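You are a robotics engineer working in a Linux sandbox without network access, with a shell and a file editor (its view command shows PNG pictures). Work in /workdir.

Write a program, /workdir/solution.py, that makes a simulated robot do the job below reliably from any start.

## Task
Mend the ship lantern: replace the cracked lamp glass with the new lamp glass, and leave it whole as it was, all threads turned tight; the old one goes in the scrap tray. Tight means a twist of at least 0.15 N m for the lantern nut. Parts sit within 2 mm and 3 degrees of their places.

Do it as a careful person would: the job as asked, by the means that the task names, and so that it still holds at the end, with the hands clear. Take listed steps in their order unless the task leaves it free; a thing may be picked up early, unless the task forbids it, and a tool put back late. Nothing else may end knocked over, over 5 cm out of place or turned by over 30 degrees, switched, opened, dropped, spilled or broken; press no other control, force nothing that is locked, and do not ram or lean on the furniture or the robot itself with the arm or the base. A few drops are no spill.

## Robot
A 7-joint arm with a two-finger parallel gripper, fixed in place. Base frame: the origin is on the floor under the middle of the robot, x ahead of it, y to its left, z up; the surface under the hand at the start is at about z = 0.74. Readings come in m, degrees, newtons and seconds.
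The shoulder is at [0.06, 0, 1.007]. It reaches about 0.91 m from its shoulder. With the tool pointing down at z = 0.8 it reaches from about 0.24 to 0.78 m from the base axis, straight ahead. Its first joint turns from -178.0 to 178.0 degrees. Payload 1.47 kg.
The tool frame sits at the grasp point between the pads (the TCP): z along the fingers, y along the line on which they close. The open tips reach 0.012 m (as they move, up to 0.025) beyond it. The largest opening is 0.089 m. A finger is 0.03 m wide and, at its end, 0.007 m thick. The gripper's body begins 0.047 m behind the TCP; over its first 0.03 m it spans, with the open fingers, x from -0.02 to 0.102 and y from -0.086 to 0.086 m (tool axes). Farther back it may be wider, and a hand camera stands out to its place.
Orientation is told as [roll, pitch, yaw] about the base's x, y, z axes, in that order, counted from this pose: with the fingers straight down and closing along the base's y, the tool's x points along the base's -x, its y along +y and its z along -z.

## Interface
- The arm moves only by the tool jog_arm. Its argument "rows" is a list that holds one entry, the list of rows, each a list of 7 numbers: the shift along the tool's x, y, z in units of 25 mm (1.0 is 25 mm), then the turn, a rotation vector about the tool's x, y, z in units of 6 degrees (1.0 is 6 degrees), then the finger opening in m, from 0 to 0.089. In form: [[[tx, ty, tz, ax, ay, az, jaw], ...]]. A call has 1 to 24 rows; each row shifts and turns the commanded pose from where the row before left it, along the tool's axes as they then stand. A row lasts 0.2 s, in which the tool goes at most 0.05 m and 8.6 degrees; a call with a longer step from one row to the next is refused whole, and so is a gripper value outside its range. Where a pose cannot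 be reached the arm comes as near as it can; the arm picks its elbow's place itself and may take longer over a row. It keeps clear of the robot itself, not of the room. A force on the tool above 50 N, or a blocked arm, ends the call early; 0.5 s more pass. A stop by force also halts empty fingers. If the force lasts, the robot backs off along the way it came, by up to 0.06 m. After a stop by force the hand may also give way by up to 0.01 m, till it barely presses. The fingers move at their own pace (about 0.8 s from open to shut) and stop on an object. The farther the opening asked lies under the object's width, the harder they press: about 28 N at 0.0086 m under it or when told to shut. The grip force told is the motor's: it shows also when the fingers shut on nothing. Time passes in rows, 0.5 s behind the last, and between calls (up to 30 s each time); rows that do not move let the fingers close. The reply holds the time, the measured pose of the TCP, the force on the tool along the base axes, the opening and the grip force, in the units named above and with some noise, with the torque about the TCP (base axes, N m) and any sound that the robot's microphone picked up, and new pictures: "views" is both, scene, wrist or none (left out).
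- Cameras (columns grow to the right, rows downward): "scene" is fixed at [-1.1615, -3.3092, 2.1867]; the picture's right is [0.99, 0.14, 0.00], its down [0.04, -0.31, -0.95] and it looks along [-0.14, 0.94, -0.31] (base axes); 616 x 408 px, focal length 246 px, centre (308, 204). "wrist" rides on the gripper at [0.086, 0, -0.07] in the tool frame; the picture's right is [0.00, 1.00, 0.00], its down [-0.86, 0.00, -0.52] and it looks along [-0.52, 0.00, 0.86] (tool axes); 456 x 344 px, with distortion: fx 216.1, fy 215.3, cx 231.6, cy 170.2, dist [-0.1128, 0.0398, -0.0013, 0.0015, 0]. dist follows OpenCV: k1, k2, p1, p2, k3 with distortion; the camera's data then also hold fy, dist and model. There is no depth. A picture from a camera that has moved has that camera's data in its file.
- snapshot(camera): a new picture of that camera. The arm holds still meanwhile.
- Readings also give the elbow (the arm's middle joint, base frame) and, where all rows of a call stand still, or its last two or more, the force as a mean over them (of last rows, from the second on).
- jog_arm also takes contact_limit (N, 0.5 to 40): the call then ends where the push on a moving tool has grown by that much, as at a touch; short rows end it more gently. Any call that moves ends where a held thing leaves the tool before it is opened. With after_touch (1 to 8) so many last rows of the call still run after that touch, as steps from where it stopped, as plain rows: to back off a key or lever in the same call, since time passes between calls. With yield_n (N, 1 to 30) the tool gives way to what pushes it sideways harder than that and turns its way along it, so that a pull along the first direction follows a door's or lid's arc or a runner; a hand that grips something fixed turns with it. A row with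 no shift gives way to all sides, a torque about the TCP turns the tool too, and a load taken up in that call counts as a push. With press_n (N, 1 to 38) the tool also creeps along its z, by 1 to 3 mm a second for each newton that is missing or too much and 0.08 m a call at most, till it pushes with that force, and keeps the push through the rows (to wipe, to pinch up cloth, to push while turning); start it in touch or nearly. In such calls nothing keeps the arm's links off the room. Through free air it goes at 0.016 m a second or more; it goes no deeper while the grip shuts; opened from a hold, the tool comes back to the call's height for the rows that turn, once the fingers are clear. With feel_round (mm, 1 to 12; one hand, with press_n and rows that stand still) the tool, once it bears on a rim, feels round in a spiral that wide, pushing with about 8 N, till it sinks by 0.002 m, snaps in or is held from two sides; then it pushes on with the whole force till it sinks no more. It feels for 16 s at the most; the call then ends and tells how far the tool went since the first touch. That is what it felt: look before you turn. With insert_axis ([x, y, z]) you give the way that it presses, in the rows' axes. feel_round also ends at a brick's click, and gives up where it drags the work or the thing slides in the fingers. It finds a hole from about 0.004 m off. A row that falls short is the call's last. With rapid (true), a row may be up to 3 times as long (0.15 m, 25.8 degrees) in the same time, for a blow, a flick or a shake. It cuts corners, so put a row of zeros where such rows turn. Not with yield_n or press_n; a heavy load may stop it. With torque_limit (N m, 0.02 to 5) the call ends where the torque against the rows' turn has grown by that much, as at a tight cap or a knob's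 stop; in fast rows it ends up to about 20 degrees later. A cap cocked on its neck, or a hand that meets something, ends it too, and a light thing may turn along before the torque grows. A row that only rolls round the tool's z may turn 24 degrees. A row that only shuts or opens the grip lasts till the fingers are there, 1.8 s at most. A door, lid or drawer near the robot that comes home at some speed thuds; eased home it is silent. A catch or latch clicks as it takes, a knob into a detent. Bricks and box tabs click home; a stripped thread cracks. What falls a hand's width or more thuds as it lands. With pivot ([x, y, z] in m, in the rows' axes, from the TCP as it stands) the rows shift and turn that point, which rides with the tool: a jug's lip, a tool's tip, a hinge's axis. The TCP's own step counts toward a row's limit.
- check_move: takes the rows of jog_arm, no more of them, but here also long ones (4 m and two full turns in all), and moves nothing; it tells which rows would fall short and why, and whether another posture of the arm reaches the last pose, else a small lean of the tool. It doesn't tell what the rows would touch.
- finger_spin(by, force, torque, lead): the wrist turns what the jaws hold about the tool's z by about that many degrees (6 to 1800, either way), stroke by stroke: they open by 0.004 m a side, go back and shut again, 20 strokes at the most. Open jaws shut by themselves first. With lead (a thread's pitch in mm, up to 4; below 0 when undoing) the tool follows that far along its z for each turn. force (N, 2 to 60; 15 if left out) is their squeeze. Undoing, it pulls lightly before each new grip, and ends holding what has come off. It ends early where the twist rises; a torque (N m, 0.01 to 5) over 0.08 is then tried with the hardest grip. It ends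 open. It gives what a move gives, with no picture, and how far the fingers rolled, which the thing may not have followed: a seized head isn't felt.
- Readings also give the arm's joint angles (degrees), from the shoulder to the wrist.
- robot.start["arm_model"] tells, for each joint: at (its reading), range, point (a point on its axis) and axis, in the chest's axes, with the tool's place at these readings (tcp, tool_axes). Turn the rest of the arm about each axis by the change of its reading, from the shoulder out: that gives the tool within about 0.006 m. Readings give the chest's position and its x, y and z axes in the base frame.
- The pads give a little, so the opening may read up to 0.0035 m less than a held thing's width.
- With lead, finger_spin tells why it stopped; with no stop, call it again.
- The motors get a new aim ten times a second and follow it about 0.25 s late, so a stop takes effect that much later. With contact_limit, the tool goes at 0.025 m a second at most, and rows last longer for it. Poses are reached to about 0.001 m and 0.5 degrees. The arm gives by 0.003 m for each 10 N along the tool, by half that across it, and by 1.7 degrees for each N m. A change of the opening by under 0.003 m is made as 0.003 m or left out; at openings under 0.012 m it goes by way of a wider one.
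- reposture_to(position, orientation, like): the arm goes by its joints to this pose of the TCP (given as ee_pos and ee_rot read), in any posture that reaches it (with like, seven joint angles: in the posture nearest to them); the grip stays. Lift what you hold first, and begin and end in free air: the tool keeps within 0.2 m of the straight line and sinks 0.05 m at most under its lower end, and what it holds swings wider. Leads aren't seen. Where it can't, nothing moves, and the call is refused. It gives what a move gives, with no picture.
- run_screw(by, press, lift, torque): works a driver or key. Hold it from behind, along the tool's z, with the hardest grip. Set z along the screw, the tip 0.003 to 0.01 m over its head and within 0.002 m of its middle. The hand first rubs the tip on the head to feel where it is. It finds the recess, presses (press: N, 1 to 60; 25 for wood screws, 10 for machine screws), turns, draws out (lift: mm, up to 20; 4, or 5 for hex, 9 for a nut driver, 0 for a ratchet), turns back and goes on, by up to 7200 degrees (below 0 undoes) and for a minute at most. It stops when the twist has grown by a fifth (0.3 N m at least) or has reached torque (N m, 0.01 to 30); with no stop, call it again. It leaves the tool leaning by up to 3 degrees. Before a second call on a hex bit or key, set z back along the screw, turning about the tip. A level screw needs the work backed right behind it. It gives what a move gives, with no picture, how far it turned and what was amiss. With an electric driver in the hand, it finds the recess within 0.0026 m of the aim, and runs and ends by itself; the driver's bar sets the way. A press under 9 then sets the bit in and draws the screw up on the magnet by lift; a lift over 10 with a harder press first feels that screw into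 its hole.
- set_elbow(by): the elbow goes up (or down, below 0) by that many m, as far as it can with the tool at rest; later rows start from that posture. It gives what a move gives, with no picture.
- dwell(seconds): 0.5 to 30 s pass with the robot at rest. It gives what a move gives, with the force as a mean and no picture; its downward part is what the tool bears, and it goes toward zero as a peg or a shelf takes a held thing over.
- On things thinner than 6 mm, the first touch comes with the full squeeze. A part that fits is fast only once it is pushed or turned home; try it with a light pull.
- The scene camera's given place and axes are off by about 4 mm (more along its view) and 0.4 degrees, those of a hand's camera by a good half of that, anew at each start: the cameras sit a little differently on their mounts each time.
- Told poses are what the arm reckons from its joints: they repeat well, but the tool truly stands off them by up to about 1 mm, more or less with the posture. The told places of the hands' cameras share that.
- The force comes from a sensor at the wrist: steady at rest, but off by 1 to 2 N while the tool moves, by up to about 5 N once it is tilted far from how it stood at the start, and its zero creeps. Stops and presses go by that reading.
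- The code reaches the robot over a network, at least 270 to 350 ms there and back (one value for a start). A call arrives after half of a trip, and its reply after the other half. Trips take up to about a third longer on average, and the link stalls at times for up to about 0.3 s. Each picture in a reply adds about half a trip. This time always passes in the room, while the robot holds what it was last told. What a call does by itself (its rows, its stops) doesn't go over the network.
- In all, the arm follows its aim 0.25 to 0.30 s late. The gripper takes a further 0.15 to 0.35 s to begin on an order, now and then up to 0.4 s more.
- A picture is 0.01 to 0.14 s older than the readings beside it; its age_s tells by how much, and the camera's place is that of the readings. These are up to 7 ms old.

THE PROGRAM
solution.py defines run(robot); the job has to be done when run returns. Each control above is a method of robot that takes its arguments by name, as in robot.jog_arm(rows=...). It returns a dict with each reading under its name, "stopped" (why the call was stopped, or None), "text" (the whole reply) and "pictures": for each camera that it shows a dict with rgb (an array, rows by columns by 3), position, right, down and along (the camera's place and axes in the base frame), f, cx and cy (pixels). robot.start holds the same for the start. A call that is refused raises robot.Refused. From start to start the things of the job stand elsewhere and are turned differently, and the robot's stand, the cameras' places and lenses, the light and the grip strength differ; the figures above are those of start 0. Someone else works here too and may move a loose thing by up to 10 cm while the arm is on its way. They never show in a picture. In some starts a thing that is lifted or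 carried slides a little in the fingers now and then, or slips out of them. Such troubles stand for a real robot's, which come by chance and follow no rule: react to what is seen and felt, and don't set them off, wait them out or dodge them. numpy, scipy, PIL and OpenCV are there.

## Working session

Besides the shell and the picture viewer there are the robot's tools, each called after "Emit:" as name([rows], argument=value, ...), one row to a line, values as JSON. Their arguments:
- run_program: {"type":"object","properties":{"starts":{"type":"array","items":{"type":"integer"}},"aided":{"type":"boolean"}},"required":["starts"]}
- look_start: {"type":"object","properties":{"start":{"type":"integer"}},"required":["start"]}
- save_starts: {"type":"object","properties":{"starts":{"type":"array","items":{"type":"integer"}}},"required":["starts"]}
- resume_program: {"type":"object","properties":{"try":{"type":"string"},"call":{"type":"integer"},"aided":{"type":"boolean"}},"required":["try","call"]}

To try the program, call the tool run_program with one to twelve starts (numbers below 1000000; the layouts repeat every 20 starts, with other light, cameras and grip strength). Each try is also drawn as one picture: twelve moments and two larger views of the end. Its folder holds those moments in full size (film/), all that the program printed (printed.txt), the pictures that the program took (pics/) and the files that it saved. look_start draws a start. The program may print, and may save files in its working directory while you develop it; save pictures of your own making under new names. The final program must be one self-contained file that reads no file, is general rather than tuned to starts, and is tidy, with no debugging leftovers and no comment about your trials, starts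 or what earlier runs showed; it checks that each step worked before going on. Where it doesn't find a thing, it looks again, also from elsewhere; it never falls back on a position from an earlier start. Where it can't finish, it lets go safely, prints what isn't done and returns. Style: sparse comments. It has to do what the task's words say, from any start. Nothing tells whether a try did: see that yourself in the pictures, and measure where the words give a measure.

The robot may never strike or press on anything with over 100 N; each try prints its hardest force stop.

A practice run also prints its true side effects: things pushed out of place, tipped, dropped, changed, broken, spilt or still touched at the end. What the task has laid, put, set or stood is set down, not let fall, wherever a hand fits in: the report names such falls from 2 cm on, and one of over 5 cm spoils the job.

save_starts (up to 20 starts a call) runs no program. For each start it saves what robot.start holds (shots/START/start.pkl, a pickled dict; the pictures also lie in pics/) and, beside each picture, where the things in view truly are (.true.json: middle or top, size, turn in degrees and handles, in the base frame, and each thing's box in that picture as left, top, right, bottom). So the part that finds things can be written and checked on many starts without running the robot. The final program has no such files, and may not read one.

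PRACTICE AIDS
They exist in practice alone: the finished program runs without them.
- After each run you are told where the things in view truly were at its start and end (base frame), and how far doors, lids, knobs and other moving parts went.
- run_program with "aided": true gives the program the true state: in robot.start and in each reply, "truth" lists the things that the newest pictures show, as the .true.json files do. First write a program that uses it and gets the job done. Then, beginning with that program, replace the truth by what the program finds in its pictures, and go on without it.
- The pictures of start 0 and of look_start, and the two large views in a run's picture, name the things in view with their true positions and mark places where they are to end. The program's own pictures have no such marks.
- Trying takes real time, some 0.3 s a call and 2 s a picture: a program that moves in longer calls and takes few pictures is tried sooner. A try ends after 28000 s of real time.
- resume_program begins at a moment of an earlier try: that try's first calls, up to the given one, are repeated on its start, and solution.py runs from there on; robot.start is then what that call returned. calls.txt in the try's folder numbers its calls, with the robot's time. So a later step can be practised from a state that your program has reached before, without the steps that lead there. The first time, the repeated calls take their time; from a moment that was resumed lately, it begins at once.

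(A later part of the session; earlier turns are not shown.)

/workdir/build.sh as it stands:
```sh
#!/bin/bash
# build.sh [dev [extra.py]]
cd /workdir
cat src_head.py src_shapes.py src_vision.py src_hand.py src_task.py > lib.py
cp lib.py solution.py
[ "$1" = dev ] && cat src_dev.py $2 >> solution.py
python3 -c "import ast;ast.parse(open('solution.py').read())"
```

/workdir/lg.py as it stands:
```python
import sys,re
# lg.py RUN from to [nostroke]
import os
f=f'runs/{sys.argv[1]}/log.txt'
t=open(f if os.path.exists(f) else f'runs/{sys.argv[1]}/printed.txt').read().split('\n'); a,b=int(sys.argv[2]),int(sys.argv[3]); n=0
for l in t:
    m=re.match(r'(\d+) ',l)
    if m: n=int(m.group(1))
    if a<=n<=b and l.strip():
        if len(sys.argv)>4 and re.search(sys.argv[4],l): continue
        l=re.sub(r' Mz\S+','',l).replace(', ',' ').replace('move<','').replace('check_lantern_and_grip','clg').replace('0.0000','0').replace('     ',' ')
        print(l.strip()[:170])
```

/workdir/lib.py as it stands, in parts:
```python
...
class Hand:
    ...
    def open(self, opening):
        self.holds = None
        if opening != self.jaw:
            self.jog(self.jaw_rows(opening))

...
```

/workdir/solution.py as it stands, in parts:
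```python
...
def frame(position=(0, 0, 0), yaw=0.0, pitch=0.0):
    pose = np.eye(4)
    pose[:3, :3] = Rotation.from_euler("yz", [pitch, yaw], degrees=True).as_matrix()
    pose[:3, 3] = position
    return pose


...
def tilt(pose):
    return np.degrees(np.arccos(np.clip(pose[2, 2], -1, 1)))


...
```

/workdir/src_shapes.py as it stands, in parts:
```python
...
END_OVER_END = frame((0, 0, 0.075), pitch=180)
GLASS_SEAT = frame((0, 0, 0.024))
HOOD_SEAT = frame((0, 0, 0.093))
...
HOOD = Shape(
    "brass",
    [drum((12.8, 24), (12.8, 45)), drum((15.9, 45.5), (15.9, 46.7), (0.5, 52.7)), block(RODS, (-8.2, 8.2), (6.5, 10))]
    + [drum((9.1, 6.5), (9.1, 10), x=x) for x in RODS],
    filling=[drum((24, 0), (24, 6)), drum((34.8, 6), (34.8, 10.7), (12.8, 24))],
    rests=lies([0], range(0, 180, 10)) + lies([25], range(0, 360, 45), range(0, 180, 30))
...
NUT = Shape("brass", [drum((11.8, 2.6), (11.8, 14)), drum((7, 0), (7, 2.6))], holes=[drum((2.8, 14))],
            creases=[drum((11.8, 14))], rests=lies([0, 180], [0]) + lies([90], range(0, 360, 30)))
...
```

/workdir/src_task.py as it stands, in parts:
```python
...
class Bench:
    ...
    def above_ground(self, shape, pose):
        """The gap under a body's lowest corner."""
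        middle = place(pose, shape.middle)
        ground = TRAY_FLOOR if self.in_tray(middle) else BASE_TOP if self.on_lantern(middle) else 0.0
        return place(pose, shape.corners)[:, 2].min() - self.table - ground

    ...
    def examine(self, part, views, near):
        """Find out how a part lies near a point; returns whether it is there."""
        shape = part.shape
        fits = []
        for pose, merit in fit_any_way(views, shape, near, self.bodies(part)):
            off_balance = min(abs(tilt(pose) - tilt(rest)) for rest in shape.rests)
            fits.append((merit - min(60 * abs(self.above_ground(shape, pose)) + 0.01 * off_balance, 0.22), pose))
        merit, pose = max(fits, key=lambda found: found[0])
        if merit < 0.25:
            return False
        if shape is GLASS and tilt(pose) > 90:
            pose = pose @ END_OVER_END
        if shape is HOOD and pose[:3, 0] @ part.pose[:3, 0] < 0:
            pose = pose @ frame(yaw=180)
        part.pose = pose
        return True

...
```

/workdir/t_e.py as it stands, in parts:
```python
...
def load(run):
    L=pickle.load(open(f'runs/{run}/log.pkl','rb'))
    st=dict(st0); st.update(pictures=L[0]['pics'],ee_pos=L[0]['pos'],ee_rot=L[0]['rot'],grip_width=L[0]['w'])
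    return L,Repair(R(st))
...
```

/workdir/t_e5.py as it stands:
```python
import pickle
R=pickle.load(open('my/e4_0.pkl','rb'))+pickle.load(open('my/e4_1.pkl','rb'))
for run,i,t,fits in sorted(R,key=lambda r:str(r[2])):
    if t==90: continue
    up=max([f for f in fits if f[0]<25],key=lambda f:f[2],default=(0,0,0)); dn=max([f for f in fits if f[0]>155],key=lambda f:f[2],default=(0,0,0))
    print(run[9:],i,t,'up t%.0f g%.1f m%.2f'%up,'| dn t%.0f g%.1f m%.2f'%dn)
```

```bash
cd /workdir && python3 t_e5.py | sed 's/up //; s/| dn/|/' | paste - - | cut -c1-140
```

```text
102 30 0 t1 g-0.7 m0.81 | t179 g1.7 m0.81	102 44 0 t1 g-0.5 m0.79 | t178 g1.9 m0.79
102 66 0 t1 g-0.8 m0.80 | t178 g1.6 m0.80	102 75 0 t1 g-0.4 m0.80 | t179 g2.2 m0.78
102 82 0 t1 g-0.7 m0.79 | t179 g1.8 m0.79	102 101 0 t1 g-0.6 m0.80 | t180 g2.0 m0.78
105 20 0 t1 g0.4 m0.17 | t179 g2.9 m0.16	105 45 0 t1 g0.0 m0.79 | t178 g2.4 m0.82
105 62 0 t2 g-0.1 m0.77 | t179 g2.6 m0.77	105 71 0 t0 g-0.0 m0.75 | t170 g1.4 m0.65
105 76 0 t2 g0.1 m0.78 | t179 g2.5 m0.77	105 93 0 t1 g0.1 m0.79 | t179 g2.6 m0.77
105 112 0 t1 g0.0 m0.80 | t179 g2.6 m0.82	109 18 0 t1 g-0.6 m0.80 | t179 g1.9 m0.80
109 27 0 t2 g-0.4 m0.80 | t177 g2.0 m0.74	109 32 0 t1 g-0.2 m0.79 | t180 g2.4 m0.79
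109 44 0 t1 g-0.6 m0.82 | t178 g1.8 m0.80	109 64 0 t1 g-0.6 m0.80 | t179 g1.9 m0.79
109 76 0 t1 g-0.3 m0.80 | t179 g2.3 m0.79	109 124 0 t1 g-0.7 m0.77 | t179 g1.9 m0.78
112 23 0 t1 g-0.3 m0.80 | t179 g2.1 m0.82	112 32 0 t1 g-0.7 m0.83 | t179 g1.9 m0.81
112 37 0 t1 g-0.3 m0.80 | t179 g2.2 m0.81	112 44 0 t4 g-0.7 m0.73 | t176 g1.5 m0.67
112 51 0 t4 g-1.2 m0.72 | t175 g0.9 m0.66	112 58 0 t3 g2.1 m0.71 | t174 g4.1 m0.62
112 65 0 t3 g-0.6 m0.73 | t177 g2.0 m0.64	112 72 0 t4 g-1.0 m0.69 | t176 g1.5 m0.60
112 79 0 t3 g-0.8 m0.71 | t176 g1.6 m0.62	116 13 0 t2 g-0.7 m0.82 | t176 g1.7 m0.72
116 18 0 t1 g-0.4 m0.81 | t179 g1.9 m0.81	116 37 0 t1 g-0.4 m0.82 | t178 g1.8 m0.82
104 23 0 t0 g-0.3 m0.83 | t178 g1.9 m0.81	104 40 0 t1 g-0.5 m0.81 | t179 g2.0 m0.80
104 49 0 t1 g-0.7 m0.82 | t174 g1.0 m0.78	104 54 0 t0 g-0.6 m0.80 | t180 g2.0 m0.82
104 61 0 t0 g-0.4 m0.82 | t179 g2.0 m0.82	104 68 0 t1 g-0.5 m0.82 | t179 g2.0 m0.81
104 77 0 t1 g-0.9 m0.76 | t175 g1.0 m0.70	104 82 0 t0 g-0.3 m0.82 | t179 g2.2 m0.81
104 124 0 t1 g-0.3 m0.82 | t180 g2.3 m0.82	107 18 0 t1 g-0.2 m0.80 | t180 g2.5 m0.79
107 27 0 t0 g-0.3 m0.78 | t179 g2.2 m0.72	107 32 0 t1 g-0.1 m0.79 | t179 g2.5 m0.77
107 69 0 t1 g-0.3 m0.80 | t180 g2.4 m0.80	107 88 0 t1 g0.1 m0.79 | t179 g2.7 m0.80
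107 95 0 t1 g-0.5 m0.74 | t176 g1.7 m0.64	107 100 0 t1 g-0.4 m0.79 | t179 g2.2 m0.78
107 119 0 t1 g-0.5 m0.78 | t179 g2.0 m0.78	111 25 0 t1 g-0.5 m0.80 | t179 g2.0 m0.80
111 34 0 t1 g-0.6 m0.79 | t177 g1.6 m0.72	111 39 0 t1 g-0.5 m0.80 | t180 g2.2 m0.80
111 56 0 t0 g-0.3 m0.78 | t179 g2.1 m0.79	113 13 0 t1 g-0.7 m0.85 | t178 g1.7 m0.83
113 20 0 t1 g-0.3 m0.81 | t178 g2.0 m0.81	113 25 0 t1 g-0.4 m0.79 | t179 g2.2 m0.78
113 44 0 t1 g-0.2 m0.80 | t179 g2.2 m0.81	113 51 0 t2 g-0.8 m0.81 | t178 g1.8 m0.78
113 58 0 t1 g-0.1 m0.82 | t178 g2.0 m0.81	113 84 0 t1 g-0.3 m0.80 | t178 g2.1 m0.78
113 101 0 t1 g-0.2 m0.82 | t180 g2.3 m0.81	113 120 0 t1 g-0.2 m0.79 | t180 g2.5 m0.77
119 28 0 t1 g-0.3 m0.79 | t179 g2.2 m0.80	119 52 0 t1 g-0.4 m0.77 | t179 g2.2 m0.79
119 74 0 t1 g-0.3 m0.81 | t179 g2.2 m0.81	119 83 0 t2 g-0.7 m0.79 | t173 g1.1 m0.68
119 90 0 t1 g-0.2 m0.81 | t178 g2.2 m0.80	119 102 0 t1 g-0.3 m0.79 | t179 g2.2 m0.79
102 13 180 t3 g-7.5 m0.54 | t178 g-4.8 m0.57	102 20 180 t1 g-3.8 m0.60 | t179 g-1.3 m0.63
102 51 180 t7 g-3.7 m0.64 | t173 g-1.6 m0.62	102 56 180 t1 g-3.6 m0.66 | t177 g-1.6 m0.71
102 91 180 t2 g-3.2 m0.60 | t178 g-0.8 m0.62	105 35 180 t1 g-2.7 m0.65 | t180 g-0.2 m0.66
105 52 180 t1 g-2.4 m0.63 | t176 g-0.5 m0.62	105 83 180 t4 g-2.6 m0.63 | t178 g-0.1 m0.66
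109 54 180 t1 g-3.5 m0.63 | t179 g-0.9 m0.68	109 85 180 t10 g-3.9 m0.57 | t173 g-2.5 m0.58
109 92 180 t19 g-3.4 m0.63 | t166 g-2.1 m0.61	112 13 180 t2 g-3.2 m0.63 | t177 g-1.0 m0.62
104 13 180 t1 g-3.7 m0.61 | t176 g-1.8 m0.64	104 30 180 t1 g-3.5 m0.63 | t179 g-1.0 m0.67
104 89 180 t1 g-3.4 m0.61 | t178 g-1.0 m0.58	104 99 180 t0 g-3.4 m0.59 | t167 g-4.0 m0.57
107 39 180 t4 g-3.0 m0.56 | t178 g-0.7 m0.58	107 44 180 t7 g-3.2 m0.55 | t179 g-0.4 m0.56
107 54 180 t1 g-2.7 m0.61 | t178 g-0.4 m0.62	107 59 180 t2 g-3.2 m0.62 | t179 g-0.6 m0.64
111 46 180 t1 g-3.5 m0.63 | t178 g-1.3 m0.67	113 34 180 t0 g-3.3 m0.62 | t177 g-1.2 m0.65
113 74 180 t3 g-3.4 m0.62 | t176 g-1.3 m0.68	113 91 180 t1 g-3.3 m0.65 | t178 g-1.0 m0.67
113 110 180 t1 g-3.2 m0.63 | t178 g-1.0 m0.65	119 37 180 t3 g-3.3 m0.63 | t176 g-1.3 m0.63
119 42 180 t0 g-3.0 m0.67 | t180 g-0.4 m0.70	119 59 180 t8 g-3.6 m0.67 | t174 g-5.4 m0.58
119 64 180 t1 g-3.2 m0.69 | t179 g-0.7 m0.73	105 102 None t1 g-2.8 m0.64 | t179 g-0.3 m0.64
109 39 None t1 g-2.7 m0.62 | t177 g-0.8 m0.63	109 99 None t4 g-3.2 m0.63 | t175 g-1.1 m0.67
109 104 None t4 g-3.1 m0.62 | t176 g-0.9 m0.64	109 109 None t4 g-3.2 m0.62 | t176 g-1.1 m0.66
109 114 None t0 g-2.9 m0.67 | t178 g-0.6 m0.71	104 94 None t1 g-3.3 m0.59 | t166 g-4.1 m0.58
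104 104 None t0 g-3.2 m0.60 | t166 g-4.1 m0.58	104 109 None t0 g-3.3 m0.61 | t166 g-4.0 m0.61
104 114 None t2 g-3.1 m0.60 | t177 g-0.8 m0.65	107 49 None t5 g-3.4 m0.63 | t175 g-1.3 m0.66
107 78 None t1 g-3.4 m0.61 | t179 g-1.0 m0.59	113 67 None t16 g-4.2 m0.53 | t159 g-6.2 m0.58
119 13 None t2 g-3.7 m0.63 | t179 g-1.1 m0.62	119 18 None t1 g-3.4 m0.66 | t179 g-0.9 m0.73
```

```bash
cd /workdir && python3 - <<'EOF'
import pickle
for run in ('025_start105','025_start112'):
    L=pickle.load(open(f'runs/{run}/log.pkl','rb')); last=None
    for i,l in enumerate(L):
        for t in l.get('truth') or []:
            if 'tray' in t['name'] and t.get('centre'):
                k=(t['centre'],t['yaw'])
                if k!=last: print(run,i,l.get('n'),l['tag'],k)
                last=k
EOF
python3 lg.py 025_start105 94 112 'fit|EXAM|TRUE' | cut -c1-130;
```

```text
025_start105 1 4 survey_views<find<survey ([0.238, -0.717, 0.754], -115.0)
025_start105 24 101 look_round<search<retrieve ([0.23, -0.733, 0.754], -124.0)
025_start112 1 4 survey_views<find<survey ([0.269, -0.628, 0.754], -108.0)
025_start112 26 115 look_round<search<retrieve ([0.243, -0.625, 0.754], -96.0)
94 PIC 23 pick_up<SCENARIO [0.2215 -0.4281 0.7844] w0.0232 F[0.6 0.1 -0.5]
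inhand [ 0.4 -0.1 29. ] tilt 0.1
95 258s travel<SCENARIO [0.3677 -0.5992 0.9] [-0.2 -0.1 104.7] F[0.5 0.1 -0.6] w0.0232/26 J[-37 57 -52 59 42 82 -5]
96 259s open<let_go<SCENARIO [0.3679 -0.5989 0.8995] [-0.1 -0.1 104.8] F[0.6 0.2 -0.1] w0.0344/0 J[-37 57 -52 59 42 81 -5]  ['hear
--- drop a83 r69 z131 call 96
97 261s open<get_clear<SCENARIO [0.3679 -0.5986 0.8995] [-0.1 -0.1 104.8] F[0.5 0.2 0.0] w0.0484/0 J[-37 57 -52 59 42 81 -5]
98 263s rise<get_clear<SCENARIO [0.3672 -0.5989 0.9404] [-0.2 -0.1 104.8] F[0.5 0.1 0.0] w0.0484/0 J[-39 55 -52 53 41 87 -3]
99 265s open<look_round<search [0.367 -0.599 0.94] [-0.2 -0.1 104.8] F[0.5 0.2 0.0] w0.0885/0 J[-39 55 -52 53 41 87 -3]
100 268s travel<look_round<search [0.4298 -0.5686 0.9148] [-0.1 0.2 -157.0] F[0.6 0.0 -0.1] w0.0885/0 J[-38 53 -40 54 32 81 -93]
101 PIC 24 look_round<search<retrieve [0.4297 -0.5687 0.9153] w0.0885 F[0.6 -0.1 -0.1]
102 275s travel<look_round<search [0.429 -0.569 0.9152] [-0.2 -0.2 22.5] F[0.2 0.1 0.0] w0.0885/0 J[-30 61 -62 54 50 87 82]
103 PIC 25 look_round<search<retrieve [0.4294 -0.5688 0.915] w0.0885 F[0.5 0.1 -0.1]
104 281s travel<survey_views<search [0.3164 -0.4981 1.0694] [-0.2 27.0 117.0] F[1.0 0.6 0.3] w0.0885/0 J[35 18 -106 113 27 46 -18]
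105 284s straighten<survey_views<search [0.3164 -0.4981 1.0697] [0.1 26.9 117.4] F[0.6 0.3 0.1] w0.0885/0 J[-54 -4 -8 114 -1 43 1]
106 PIC 26 survey_views<search<retrieve [0.3164 -0.4982 1.0695] w0.0885 F[0.6 0.2 0.1]
107 289s travel<look_round<search [0.3092 -0.6597 0.9153] [0.0 0.1 -169.3] F[0.6 0.5 0.3] w0.0885/0 J[-69 62 0 29 0 88 -80]
108 PIC 27 look_round<search<retrieve [0.3093 -0.6594 0.915] w0.0885 F[0.5 0.1 0.0]
109 296s travel<look_round<search [0.3098 -0.6598 0.9154] [-0.1 -0.2 10.3] F[0.7 0.1 -0.1] w0.0885/0 J[-64 63 -20 29 18 89 96]
110 PIC 28 look_round<search<retrieve [0.3099 -0.6598 0.9152] w0.0885 F[0.7 0.1 -0.2]
111 304s travel<look_round<make_out [0.3123 -0.6644 0.8536] [-0.1 -0.1 179.7] F[0.6 0.0 -0.4] w0.0885/0 J[-70 62 1 40 -1 78 -69]
112 PIC 29 look_round<make_out<search [0.3123 -0.6643 0.8535] w0.0885 F[0.5 -0.2 0.0]
```

```bash
cd /workdir && python3 - <<'EOF'
s=open('src_task.py').read()
s=s.replace('''        if shape is HOOD and pose[:3, 0] @ part.pose[:3, 0] < 0:
''','''        if shape is NUT and tilt(pose) < 25 and self.above_ground(shape, pose) < -0.002:
            pose = pose @ COLLAR_UP
        if shape is HOOD and pose[:3, 0] @ part.pose[:3, 0] < 0:
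''')
open('src_task.py','w').write(s)
s=open('src_shapes.py').read()
s=s.replace("GLASS_SEAT =","COLLAR_UP = frame((0, 0, 0.0166), pitch=180)\nGLASS_SEAT =",1)
open('src_shapes.py','w').write(s)
EOF
mkdir -p v3 && cp src_*.py v3/ && ./build.sh && awk 'length>120' solution.py; python3 -m pyflakes solution.py 2>&1 | head; grep -c . solution.py; tail -12 solution.py
```

```text
python3.13: No module named pyflakes
1268
        tasks = [(self.old, "the cracked glass is not in the tray"), (self.new, "the new glass is not fitted"),
                 (self.hood, "the hood is not refitted"), *((nut, "a nut is not tightened") for nut in self.nuts)]
        return [text for part, text in tasks if not part.done]


def run(robot):
    repair = Repair(robot)
    try:
        repair.work()
    except Exception as trouble:
        repair.give_up()
        print(f"stopped because {trouble}", *repair.left_undone(), sep="; ")
```

Emit:
run_program(starts=[200,201,202,203,204,205,206,207,208,209,210,211])

```text
start 200: the program ran to its end; ended at 667 s after 269 calls; force stops 0; side effects: none; picture: runs/026_start200/film.png
truly, at the start (base frame, m): ship lantern middle [0.413, -0.539, 0.799], turned -143.0 degrees; new lamp glass middle [0.646, -0.327, 0.777], turned 20.0 degrees; lantern hood middle [0.413, -0.539, 0.86], turned -143.0 degrees; lantern nut middle [0.455, -0.508, 0.851], turned -143.0 degrees; lantern nut middle [0.37, -0.571, 0.851], turned -143.0 degrees; cracked lamp glass middle [0.413, -0.539, 0.801], turned -143.0 degrees; scrap tray top [0.238, -0.691, 0.744], turned -141.0 degrees
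truly, at the end (base frame, m): ship lantern middle [0.413, -0.539, 0.799], turned -143.0 degrees; new lamp glass middle [0.413, -0.538, 0.801], turned -93.0 degrees; lantern hood middle [0.413, -0.538, 0.86], turned -143.0 degrees; lantern nut middle [0.455, -0.506, 0.851], turned 63.0 degrees; lantern nut middle [0.371, -0.571, 0.851], turned 120.0 degrees; cracked lamp glass middle [0.235, -0.678, 0.781], turned -75.0 degrees; scrap tray top [0.238, -0.691, 0.744], turned -141.0 degrees; scrap tray middle [0.238, -0.691, 0.754], turned -141.0 degrees

start 201: the program ran to its end; ended at 704 s after 280 calls; force stops 0; side effects: none; picture: runs/026_start201/film.png
truly, at the start (base frame, m): ship lantern middle [0.459, -0.513, 0.799], turned -151.0 degrees; new lamp glass middle [0.592, -0.326, 0.777], turned 22.0 degrees; lantern hood middle [0.459, -0.513, 0.86], turned -151.0 degrees; lantern nut middle [0.505, -0.488, 0.851], turned -151.0 degrees; lantern nut middle [0.412, -0.539, 0.851], turned -151.0 degrees; cracked lamp glass middle [0.459, -0.513, 0.801], turned -151.0 degrees; scrap tray top [0.26, -0.7, 0.744], turned -98.0 degrees
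truly, at the end (base frame, m): ship lantern middle [0.458, -0.513, 0.799], turned -150.0 degrees; new lamp glass middle [0.458, -0.514, 0.801], turned 100.0 degrees; lantern hood middle [0.458, -0.513, 0.86], turned -150.0 degrees; lantern nut middle [0.504, -0.487, 0.851], turned 53.0 degrees; lantern nut middle [0.412, -0.54, 0.851], turned 112.0 degrees; cracked lamp glass middle [0.256, -0.688, 0.781], turned 106.0 degrees; scrap tray top [0.26, -0.7, 0.744], turned -98.0 degrees; scrap tray middle [0.26, -0.7, 0.754], turned -98.0 degrees

start 202: the program ran to its end; ended at 653 s after 260 calls; force stops 0; side effects: none; picture: runs/026_start202/film.png
truly, at the start (base frame, m): ship lantern middle [0.411, -0.546, 0.799], turned -130.0 degrees; new lamp glass middle [0.557, -0.338, 0.777], turned 64.0 degrees; lantern hood middle [0.411, -0.546, 0.86], turned -130.0 degrees; lantern nut middle [0.445, -0.505, 0.851], turned -130.0 degrees; lantern nut middle [0.377, -0.586, 0.851], turned -130.0 degrees; cracked lamp glass middle [0.411, -0.546, 0.801], turned -130.0 degrees; scrap tray top [0.314, -0.705, 0.744], turned -151.0 degrees
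truly, at the end (base frame, m): ship lantern middle [0.412, -0.545, 0.799], turned -131.0 degrees; new lamp glass middle [0.413, -0.545, 0.801], turned -37.0 degrees; lantern hood middle [0.412, -0.545, 0.86], turned -131.0 degrees; lantern nut middle [0.446, -0.505, 0.851], turned 72.0 degrees; lantern nut middle [0.377, -0.585, 0.851], turned 149.0 degrees; cracked lamp glass middle [0.309, -0.694, 0.781], turned -71.0 degrees; scrap tray top [0.314, -0.705, 0.744], turned -151.0 degrees; scrap tray middle [0.314, -0.705, 0.754], turned -151.0 degrees

start 203: the program ran to its end; ended at 676 s after 260 calls; force stops 0; side effects: none; picture: runs/026_start203/film.png
truly, at the start (base frame, m): ship lantern middle [0.436, -0.564, 0.799], turned -113.0 degrees; new lamp glass middle [0.603, -0.371, 0.777], turned 43.0 degrees; lantern hood middle [0.436, -0.564, 0.86], turned -113.0 degrees; lantern nut middle [0.457, -0.515, 0.851], turned -113.0 degrees; lantern nut middle [0.415, -0.613, 0.851], turned -113.0 degrees; cracked lamp glass middle [0.436, -0.564, 0.801], turned -113.0 degrees; scrap tray top [0.27, -0.756, 0.744], turned -127.0 degrees
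truly, at the end (base frame, m): ship lantern middle [0.436, -0.565, 0.799], turned -113.0 degrees; new lamp glass middle [0.436, -0.564, 0.801], turned -38.0 degrees; lantern hood middle [0.436, -0.565, 0.86], turned -113.0 degrees; lantern nut middle [0.457, -0.516, 0.851], turned 123.0 degrees; lantern nut middle [0.415, -0.613, 0.851], turned -167.0 degrees; cracked lamp glass middle [0.269, -0.744, 0.781], turned -74.0 degrees; scrap tray top [0.27, -0.756, 0.744], turned -127.0 degrees; scrap tray middle [0.27, -0.756, 0.754], turned -127.0 degrees

start 204: the program ran to its end; ended at 690 s after 266 calls; force stops 0; side effects: none; picture: runs/026_start204/film.png
truly, at the start (base frame, m): ship lantern middle [0.475, -0.515, 0.799], turned -109.0 degrees; new lamp glass middle [0.657, -0.368, 0.777], turned 59.0 degrees; lantern hood middle [0.475, -0.515, 0.86], turned -109.0 degrees; lantern nut middle [0.493, -0.465, 0.851], turned -109.0 degrees; lantern nut middle [0.457, -0.565, 0.851], turned -109.0 degrees; cracked lamp glass middle [0.475, -0.515, 0.801], turned -109.0 degrees; scrap tray top [0.237, -0.67, 0.744], turned -156.0 degrees; scrap tray middle [0.237, -0.67, 0.754], turned -156.0 degrees
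truly, at the end (base frame, m): ship lantern middle [0.475, -0.515, 0.799], turned -109.0 degrees; new lamp glass middle [0.475, -0.515, 0.801], turned -21.0 degrees; lantern hood middle [0.475, -0.515, 0.86], turned -109.0 degrees; lantern nut middle [0.492, -0.465, 0.851], turned 127.0 degrees; lantern nut middle [0.457, -0.565, 0.851], turned -164.0 degrees; scrap tray middle [0.237, -0.67, 0.754], turned -156.0 degrees

start 205: the program ran to its end; ended at 668 s after 263 calls; force stops 0; side effects: none; picture: runs/026_start205/film.png
truly, at the start (base frame, m): ship lantern middle [0.43, -0.568, 0.799], turned -159.0 degrees; new lamp glass middle [0.602, -0.319, 0.777], turned 55.0 degrees; lantern hood middle [0.43, -0.568, 0.86], turned -159.0 degrees; lantern nut middle [0.479, -0.549, 0.851], turned -159.0 degrees; lantern nut middle [0.38, -0.587, 0.851], turned -159.0 degrees; cracked lamp glass middle [0.43, -0.568, 0.801], turned -159.0 degrees; scrap tray top [0.238, -0.717, 0.744], turned -115.0 degrees
truly, at the end (base frame, m): ship lantern middle [0.429, -0.569, 0.799], turned -158.0 degrees; new lamp glass middle [0.429, -0.57, 0.801], turned 110.0 degrees; lantern hood middle [0.429, -0.569, 0.86], turned -158.0 degrees; lantern nut middle [0.479, -0.549, 0.851], turned 33.0 degrees; lantern nut middle [0.38, -0.588, 0.851], turned 104.0 degrees; cracked lamp glass middle [0.234, -0.705, 0.781], turned 104.0 degrees; scrap tray top [0.238, -0.717, 0.744], turned -115.0 degrees; scrap tray middle [0.238, -0.717, 0.754], turned -115.0 degrees

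start 206: the program ran to its end; ended at 676 s after 269 calls; force stops 0; side effects: none; picture: runs/026_start206/film.png
truly, at the start (base frame, m): ship lantern middle [0.469, -0.531, 0.799], turned -161.0 degrees; new lamp glass middle [0.655, -0.332, 0.777], turned 36.0 degrees; lantern hood middle [0.469, -0.531, 0.86], turned -161.0 degrees; lantern nut middle [0.519, -0.514, 0.851], turned -161.0 degrees; lantern nut middle [0.418, -0.548, 0.851], turned -161.0 degrees; cracked lamp glass middle [0.469, -0.531, 0.801], turned -161.0 degrees; scrap tray top [0.26, -0.625, 0.744], turned -117.0 degrees; scrap tray middle [0.26, -0.625, 0.754], turned -117.0 degrees
truly, at the end (base frame, m): ship lantern middle [0.468, -0.53, 0.799], turned -162.0 degrees; new lamp glass middle [0.468, -0.53, 0.801], turned 92.0 degrees; lantern hood middle [0.468, -0.53, 0.86], turned -162.0 degrees; lantern nut middle [0.519, -0.513, 0.851], turned 17.0 degrees; lantern nut middle [0.418, -0.546, 0.851], turned 105.0 degrees; cracked lamp glass middle [0.255, -0.613, 0.781], turned 108.0 degrees; scrap tray top [0.26, -0.625, 0.744], turned -117.0 degrees; scrap tray middle [0.26, -0.625, 0.754], turned -117.0 degrees

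start 207: the program ran to its end; ended at 686 s after 266 calls; force stops 0; side effects: none; picture: runs/026_start207/film.png
truly, at the start (base frame, m): ship lantern middle [0.473, -0.519, 0.799], turned -159.0 degrees; new lamp glass middle [0.657, -0.325, 0.777], turned 55.0 degrees; lantern hood middle [0.473, -0.519, 0.86], turned -159.0 degrees; lantern nut middle [0.522, -0.499, 0.851], turned -159.0 degrees; lantern nut middle [0.424, -0.538, 0.851], turned -159.0 degrees; cracked lamp glass middle [0.473, -0.519, 0.801], turned -159.0 degrees; scrap tray top [0.309, -0.734, 0.744], turned -154.0 degrees
truly, at the end (base frame, m): ship lantern middle [0.473, -0.518, 0.799], turned -158.0 degrees; new lamp glass middle [0.473, -0.519, 0.801], turned 105.0 degrees; lantern hood middle [0.474, -0.519, 0.86], turned -159.0 degrees; lantern nut middle [0.523, -0.499, 0.851], turned 25.0 degrees; lantern nut middle [0.424, -0.538, 0.851], turned 96.0 degrees; cracked lamp glass middle [0.303, -0.724, 0.781], turned 109.0 degrees; scrap tray top [0.309, -0.734, 0.744], turned -154.0 degrees; scrap tray middle [0.309, -0.734, 0.754], turned -154.0 degrees

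start 208: the program ran to its end; ended at 683 s after 266 calls; force stops 0; side effects: none; picture: runs/026_start208/film.png
truly, at the start (base frame, m): ship lantern middle [0.421, -0.539, 0.799], turned -134.0 degrees; new lamp glass middle [0.633, -0.361, 0.777], turned 40.0 degrees; lantern hood middle [0.421, -0.539, 0.86], turned -134.0 degrees; lantern nut middle [0.458, -0.501, 0.851], turned -134.0 degrees; cracked lamp glass middle [0.421, -0.539, 0.801], turned -134.0 degrees; scrap tray top [0.208, -0.712, 0.744], turned -124.0 degrees
truly, at the end (base frame, m): ship lantern middle [0.421, -0.539, 0.799], turned -135.0 degrees; new lamp glass middle [0.421, -0.539, 0.801], turned -65.0 degrees; lantern hood middle [0.421, -0.54, 0.86], turned -136.0 degrees; lantern nut middle [0.459, -0.502, 0.851], turned 66.0 degrees; lantern nut middle [0.384, -0.576, 0.851], turned 134.0 degrees; cracked lamp glass middle [0.205, -0.699, 0.781], turned -78.0 degrees; scrap tray top [0.208, -0.712, 0.744], turned -124.0 degrees; scrap tray middle [0.208, -0.712, 0.754], turned -124.0 degrees

start 209: the program ran to its end; ended at 849 s after 334 calls; force stops 0; side effects: none; picture: runs/026_start209/film.png
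truly, at the start (base frame, m): ship lantern middle [0.423, -0.567, 0.799], turned -167.0 degrees; new lamp glass middle [0.606, -0.371, 0.777], turned 50.0 degrees; lantern hood middle [0.423, -0.567, 0.86], turned -167.0 degrees; lantern nut middle [0.475, -0.555, 0.851], turned -167.0 degrees; lantern nut middle [0.371, -0.579, 0.851], turned -167.0 degrees; cracked lamp glass middle [0.423, -0.567, 0.801], turned -167.0 degrees; scrap tray top [0.293, -0.761, 0.744], turned -122.0 degrees
truly, at the end (base frame, m): ship lantern middle [0.423, -0.567, 0.799], turned -167.0 degrees; new lamp glass middle [0.423, -0.566, 0.801], turned 81.0 degrees; lantern hood middle [0.423, -0.566, 0.86], turned -167.0 degrees; lantern nut middle [0.474, -0.554, 0.851], turned 173.0 degrees; lantern nut middle [0.371, -0.579, 0.851], turned 85.0 degrees; cracked lamp glass middle [0.289, -0.747, 0.781], turned 115.0 degrees; scrap tray top [0.293, -0.761, 0.744], turned -122.0 degrees; scrap tray middle [0.293, -0.761, 0.754], turned -122.0 degrees
it slipped out of the fingers; trying again

start 210: the program ran to its end; ended at 665 s after 266 calls; force stops 0; side effects: none; picture: runs/026_start210/film.png
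truly, at the start (base frame, m): ship lantern middle [0.463, -0.522, 0.799], turned -143.0 degrees; new lamp glass middle [0.595, -0.297, 0.777], turned 11.0 degrees; lantern hood middle [0.463, -0.522, 0.86], turned -143.0 degrees; lantern nut middle [0.505, -0.491, 0.851], turned -143.0 degrees; cracked lamp glass middle [0.463, -0.522, 0.801], turned -143.0 degrees; scrap tray top [0.257, -0.654, 0.744], turned -142.0 degrees
truly, at the end (base frame, m): ship lantern middle [0.462, -0.523, 0.799], turned -143.0 degrees; new lamp glass middle [0.462, -0.523, 0.801], turned 79.0 degrees; lantern hood middle [0.462, -0.523, 0.86], turned -143.0 degrees; lantern nut middle [0.505, -0.491, 0.851], turned 43.0 degrees; lantern nut middle [0.42, -0.554, 0.851], turned 120.0 degrees; cracked lamp glass middle [0.254, -0.643, 0.781], turned 107.0 degrees; scrap tray top [0.257, -0.654, 0.744], turned -142.0 degrees; scrap tray middle [0.257, -0.654, 0.754], turned -142.0 degrees

start 211: the program ran to its end; ended at 676 s after 267 calls; force stops 0; side effects: none; picture: runs/026_start211/film.png
truly, at the start (base frame, m): ship lantern middle [0.467, -0.536, 0.799], turned -147.0 degrees; new lamp glass middle [0.628, -0.291, 0.777], turned 33.0 degrees; lantern hood middle [0.467, -0.536, 0.86], turned -147.0 degrees; lantern nut middle [0.511, -0.507, 0.851], turned -147.0 degrees; lantern nut middle [0.422, -0.565, 0.851], turned -147.0 degrees; cracked lamp glass middle [0.467, -0.536, 0.801], turned -147.0 degrees; scrap tray top [0.289, -0.717, 0.744], turned -142.0 degrees
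truly, at the end (base frame, m): ship lantern middle [0.466, -0.536, 0.799], turned -147.0 degrees; new lamp glass middle [0.465, -0.537, 0.801], turned 96.0 degrees; lantern hood middle [0.466, -0.537, 0.86], turned -147.0 degrees; lantern nut middle [0.511, -0.507, 0.851], turned 57.0 degrees; lantern nut middle [0.422, -0.565, 0.851], turned 113.0 degrees; cracked lamp glass middle [0.286, -0.704, 0.781], turned 108.0 degrees; scrap tray top [0.289, -0.717, 0.744], turned -142.0 degrees; scrap tray middle [0.289, -0.717, 0.754], turned -142.0 degrees
```

View /workdir/runs/026_start204/film.png

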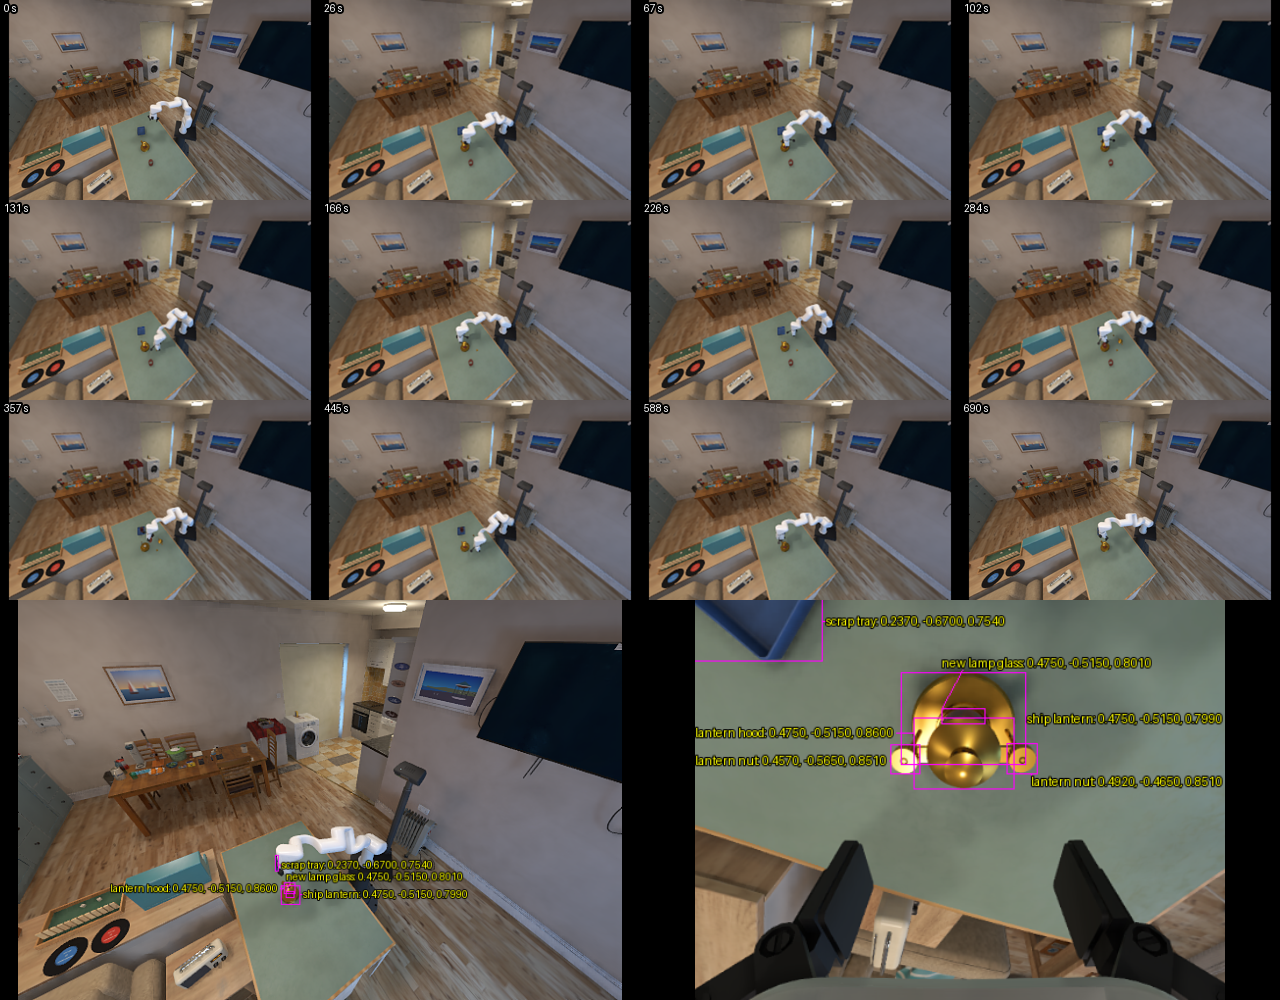

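```bash
cd /workdir; ls runs/026_start204 runs/026_start204/film; ls runs/026_start204/pics | tail -5; tail -25 runs/026_start204/calls.txt | cut -c1-200; wc -c runs/026_*/printed.txt
```

```text
runs/026_start204:
calls.txt
film
film.png
pics
printed.txt
solution.py

runs/026_start204/film:
00_0s.png
01_26s.png
02_67s.png
03_102s.png
04_131s.png
05_166s.png
06_226s.png
07_284s.png
08_357s.png
09_445s.png
10_588s.png
11_690s.png
271_wrist.png
308_wrist.json
308_wrist.png
310_wrist.json
310_wrist.png
242 624.8 s jog_arm
243 629.1 s jog_arm
244 633.5 s jog_arm
245 638.1 s jog_arm
246 642.5 s jog_arm
247 647.0 s jog_arm
248 651.6 s jog_arm
249 652.8 s jog_arm
250 654.4 s jog_arm
251 660.4 s jog_arm
252 663.4 s jog_arm
253 664.7 s jog_arm
254 666.1 s jog_arm
255 667.5 s jog_arm
256 668.8 s jog_arm
257 670.1 s jog_arm
258 671.5 s jog_arm
259 673.1 s jog_arm
260 674.9 s jog_arm
261 676.6 s jog_arm
262 682.1 s jog_arm
263 683.3 s jog_arm
264 686.1 s jog_arm
265 687.2 s jog_arm
266 689.4 s jog_arm
 0 runs/026_start200/printed.txt
 0 runs/026_start201/printed.txt
 0 runs/026_start202/printed.txt
 0 runs/026_start203/printed.txt
 0 runs/026_start204/printed.txt
 0 runs/026_start205/printed.txt
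 0 runs/026_start206/printed.txt
 0 runs/026_start207/printed.txt
 0 runs/026_start208/printed.txt
44 runs/026_start209/printed.txt
 0 runs/026_start210/printed.txt
 0 runs/026_start211/printed.txt
44 total
```

```bash
cd /workdir && python3 - <<'EOF'
import glob,json,cv2,numpy as np
fs=sorted(glob.glob('runs/026_start204/pics/*_wrist.png'))
ims=[]
for f in fs:
    j=json.load(open(f[:-4]+'.json'))
    p=j['position']
    if np.hypot(p[0]-0.237,p[1]+0.67)<0.16: 
        im=cv2.imread(f); cv2.putText(im,f.split('/')[-1],(5,20),0,0.6,(0,255,255),2); ims.append(im)
print(len(ims))
cv2.imwrite('my/a.png',np.hstack(ims[-3:]))
EOF
```

```text
6
```

View /workdir/my/a.png

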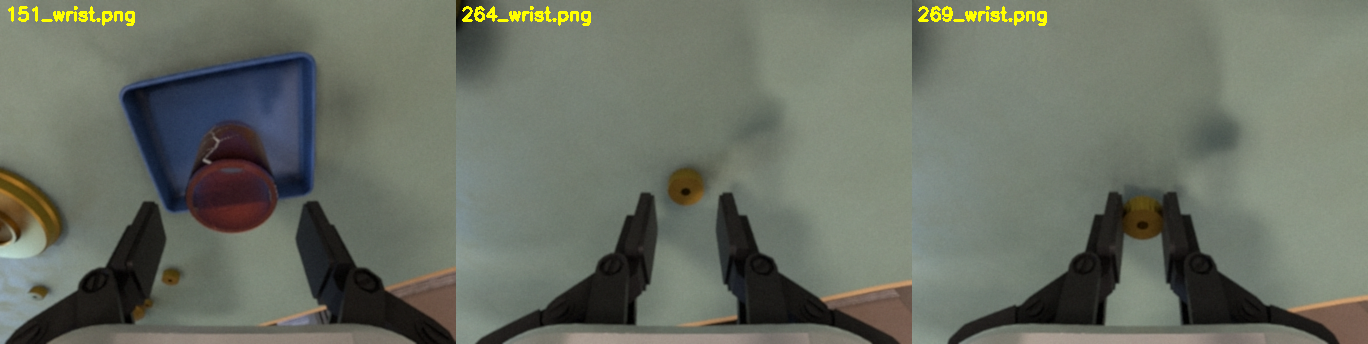

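```bash
cd /workdir && python3 - <<'EOF'
import cv2,numpy as np
a=[cv2.imread(f'runs/026_start204/pics/{n}_wrist.png') for n in (308,310)]
f=cv2.imread('runs/026_start204/film/09_445s.png'); print(f.shape)
h,w=f.shape[:2]; c=f[int(h*0.58):int(h*0.82),int(w*0.38):int(w*0.60)]
c=cv2.resize(c,(456,344),interpolation=cv2.INTER_CUBIC)
cv2.imwrite('my/a.png',np.hstack(a+[c]))
EOF
```

```text
(400, 640, 3)
```

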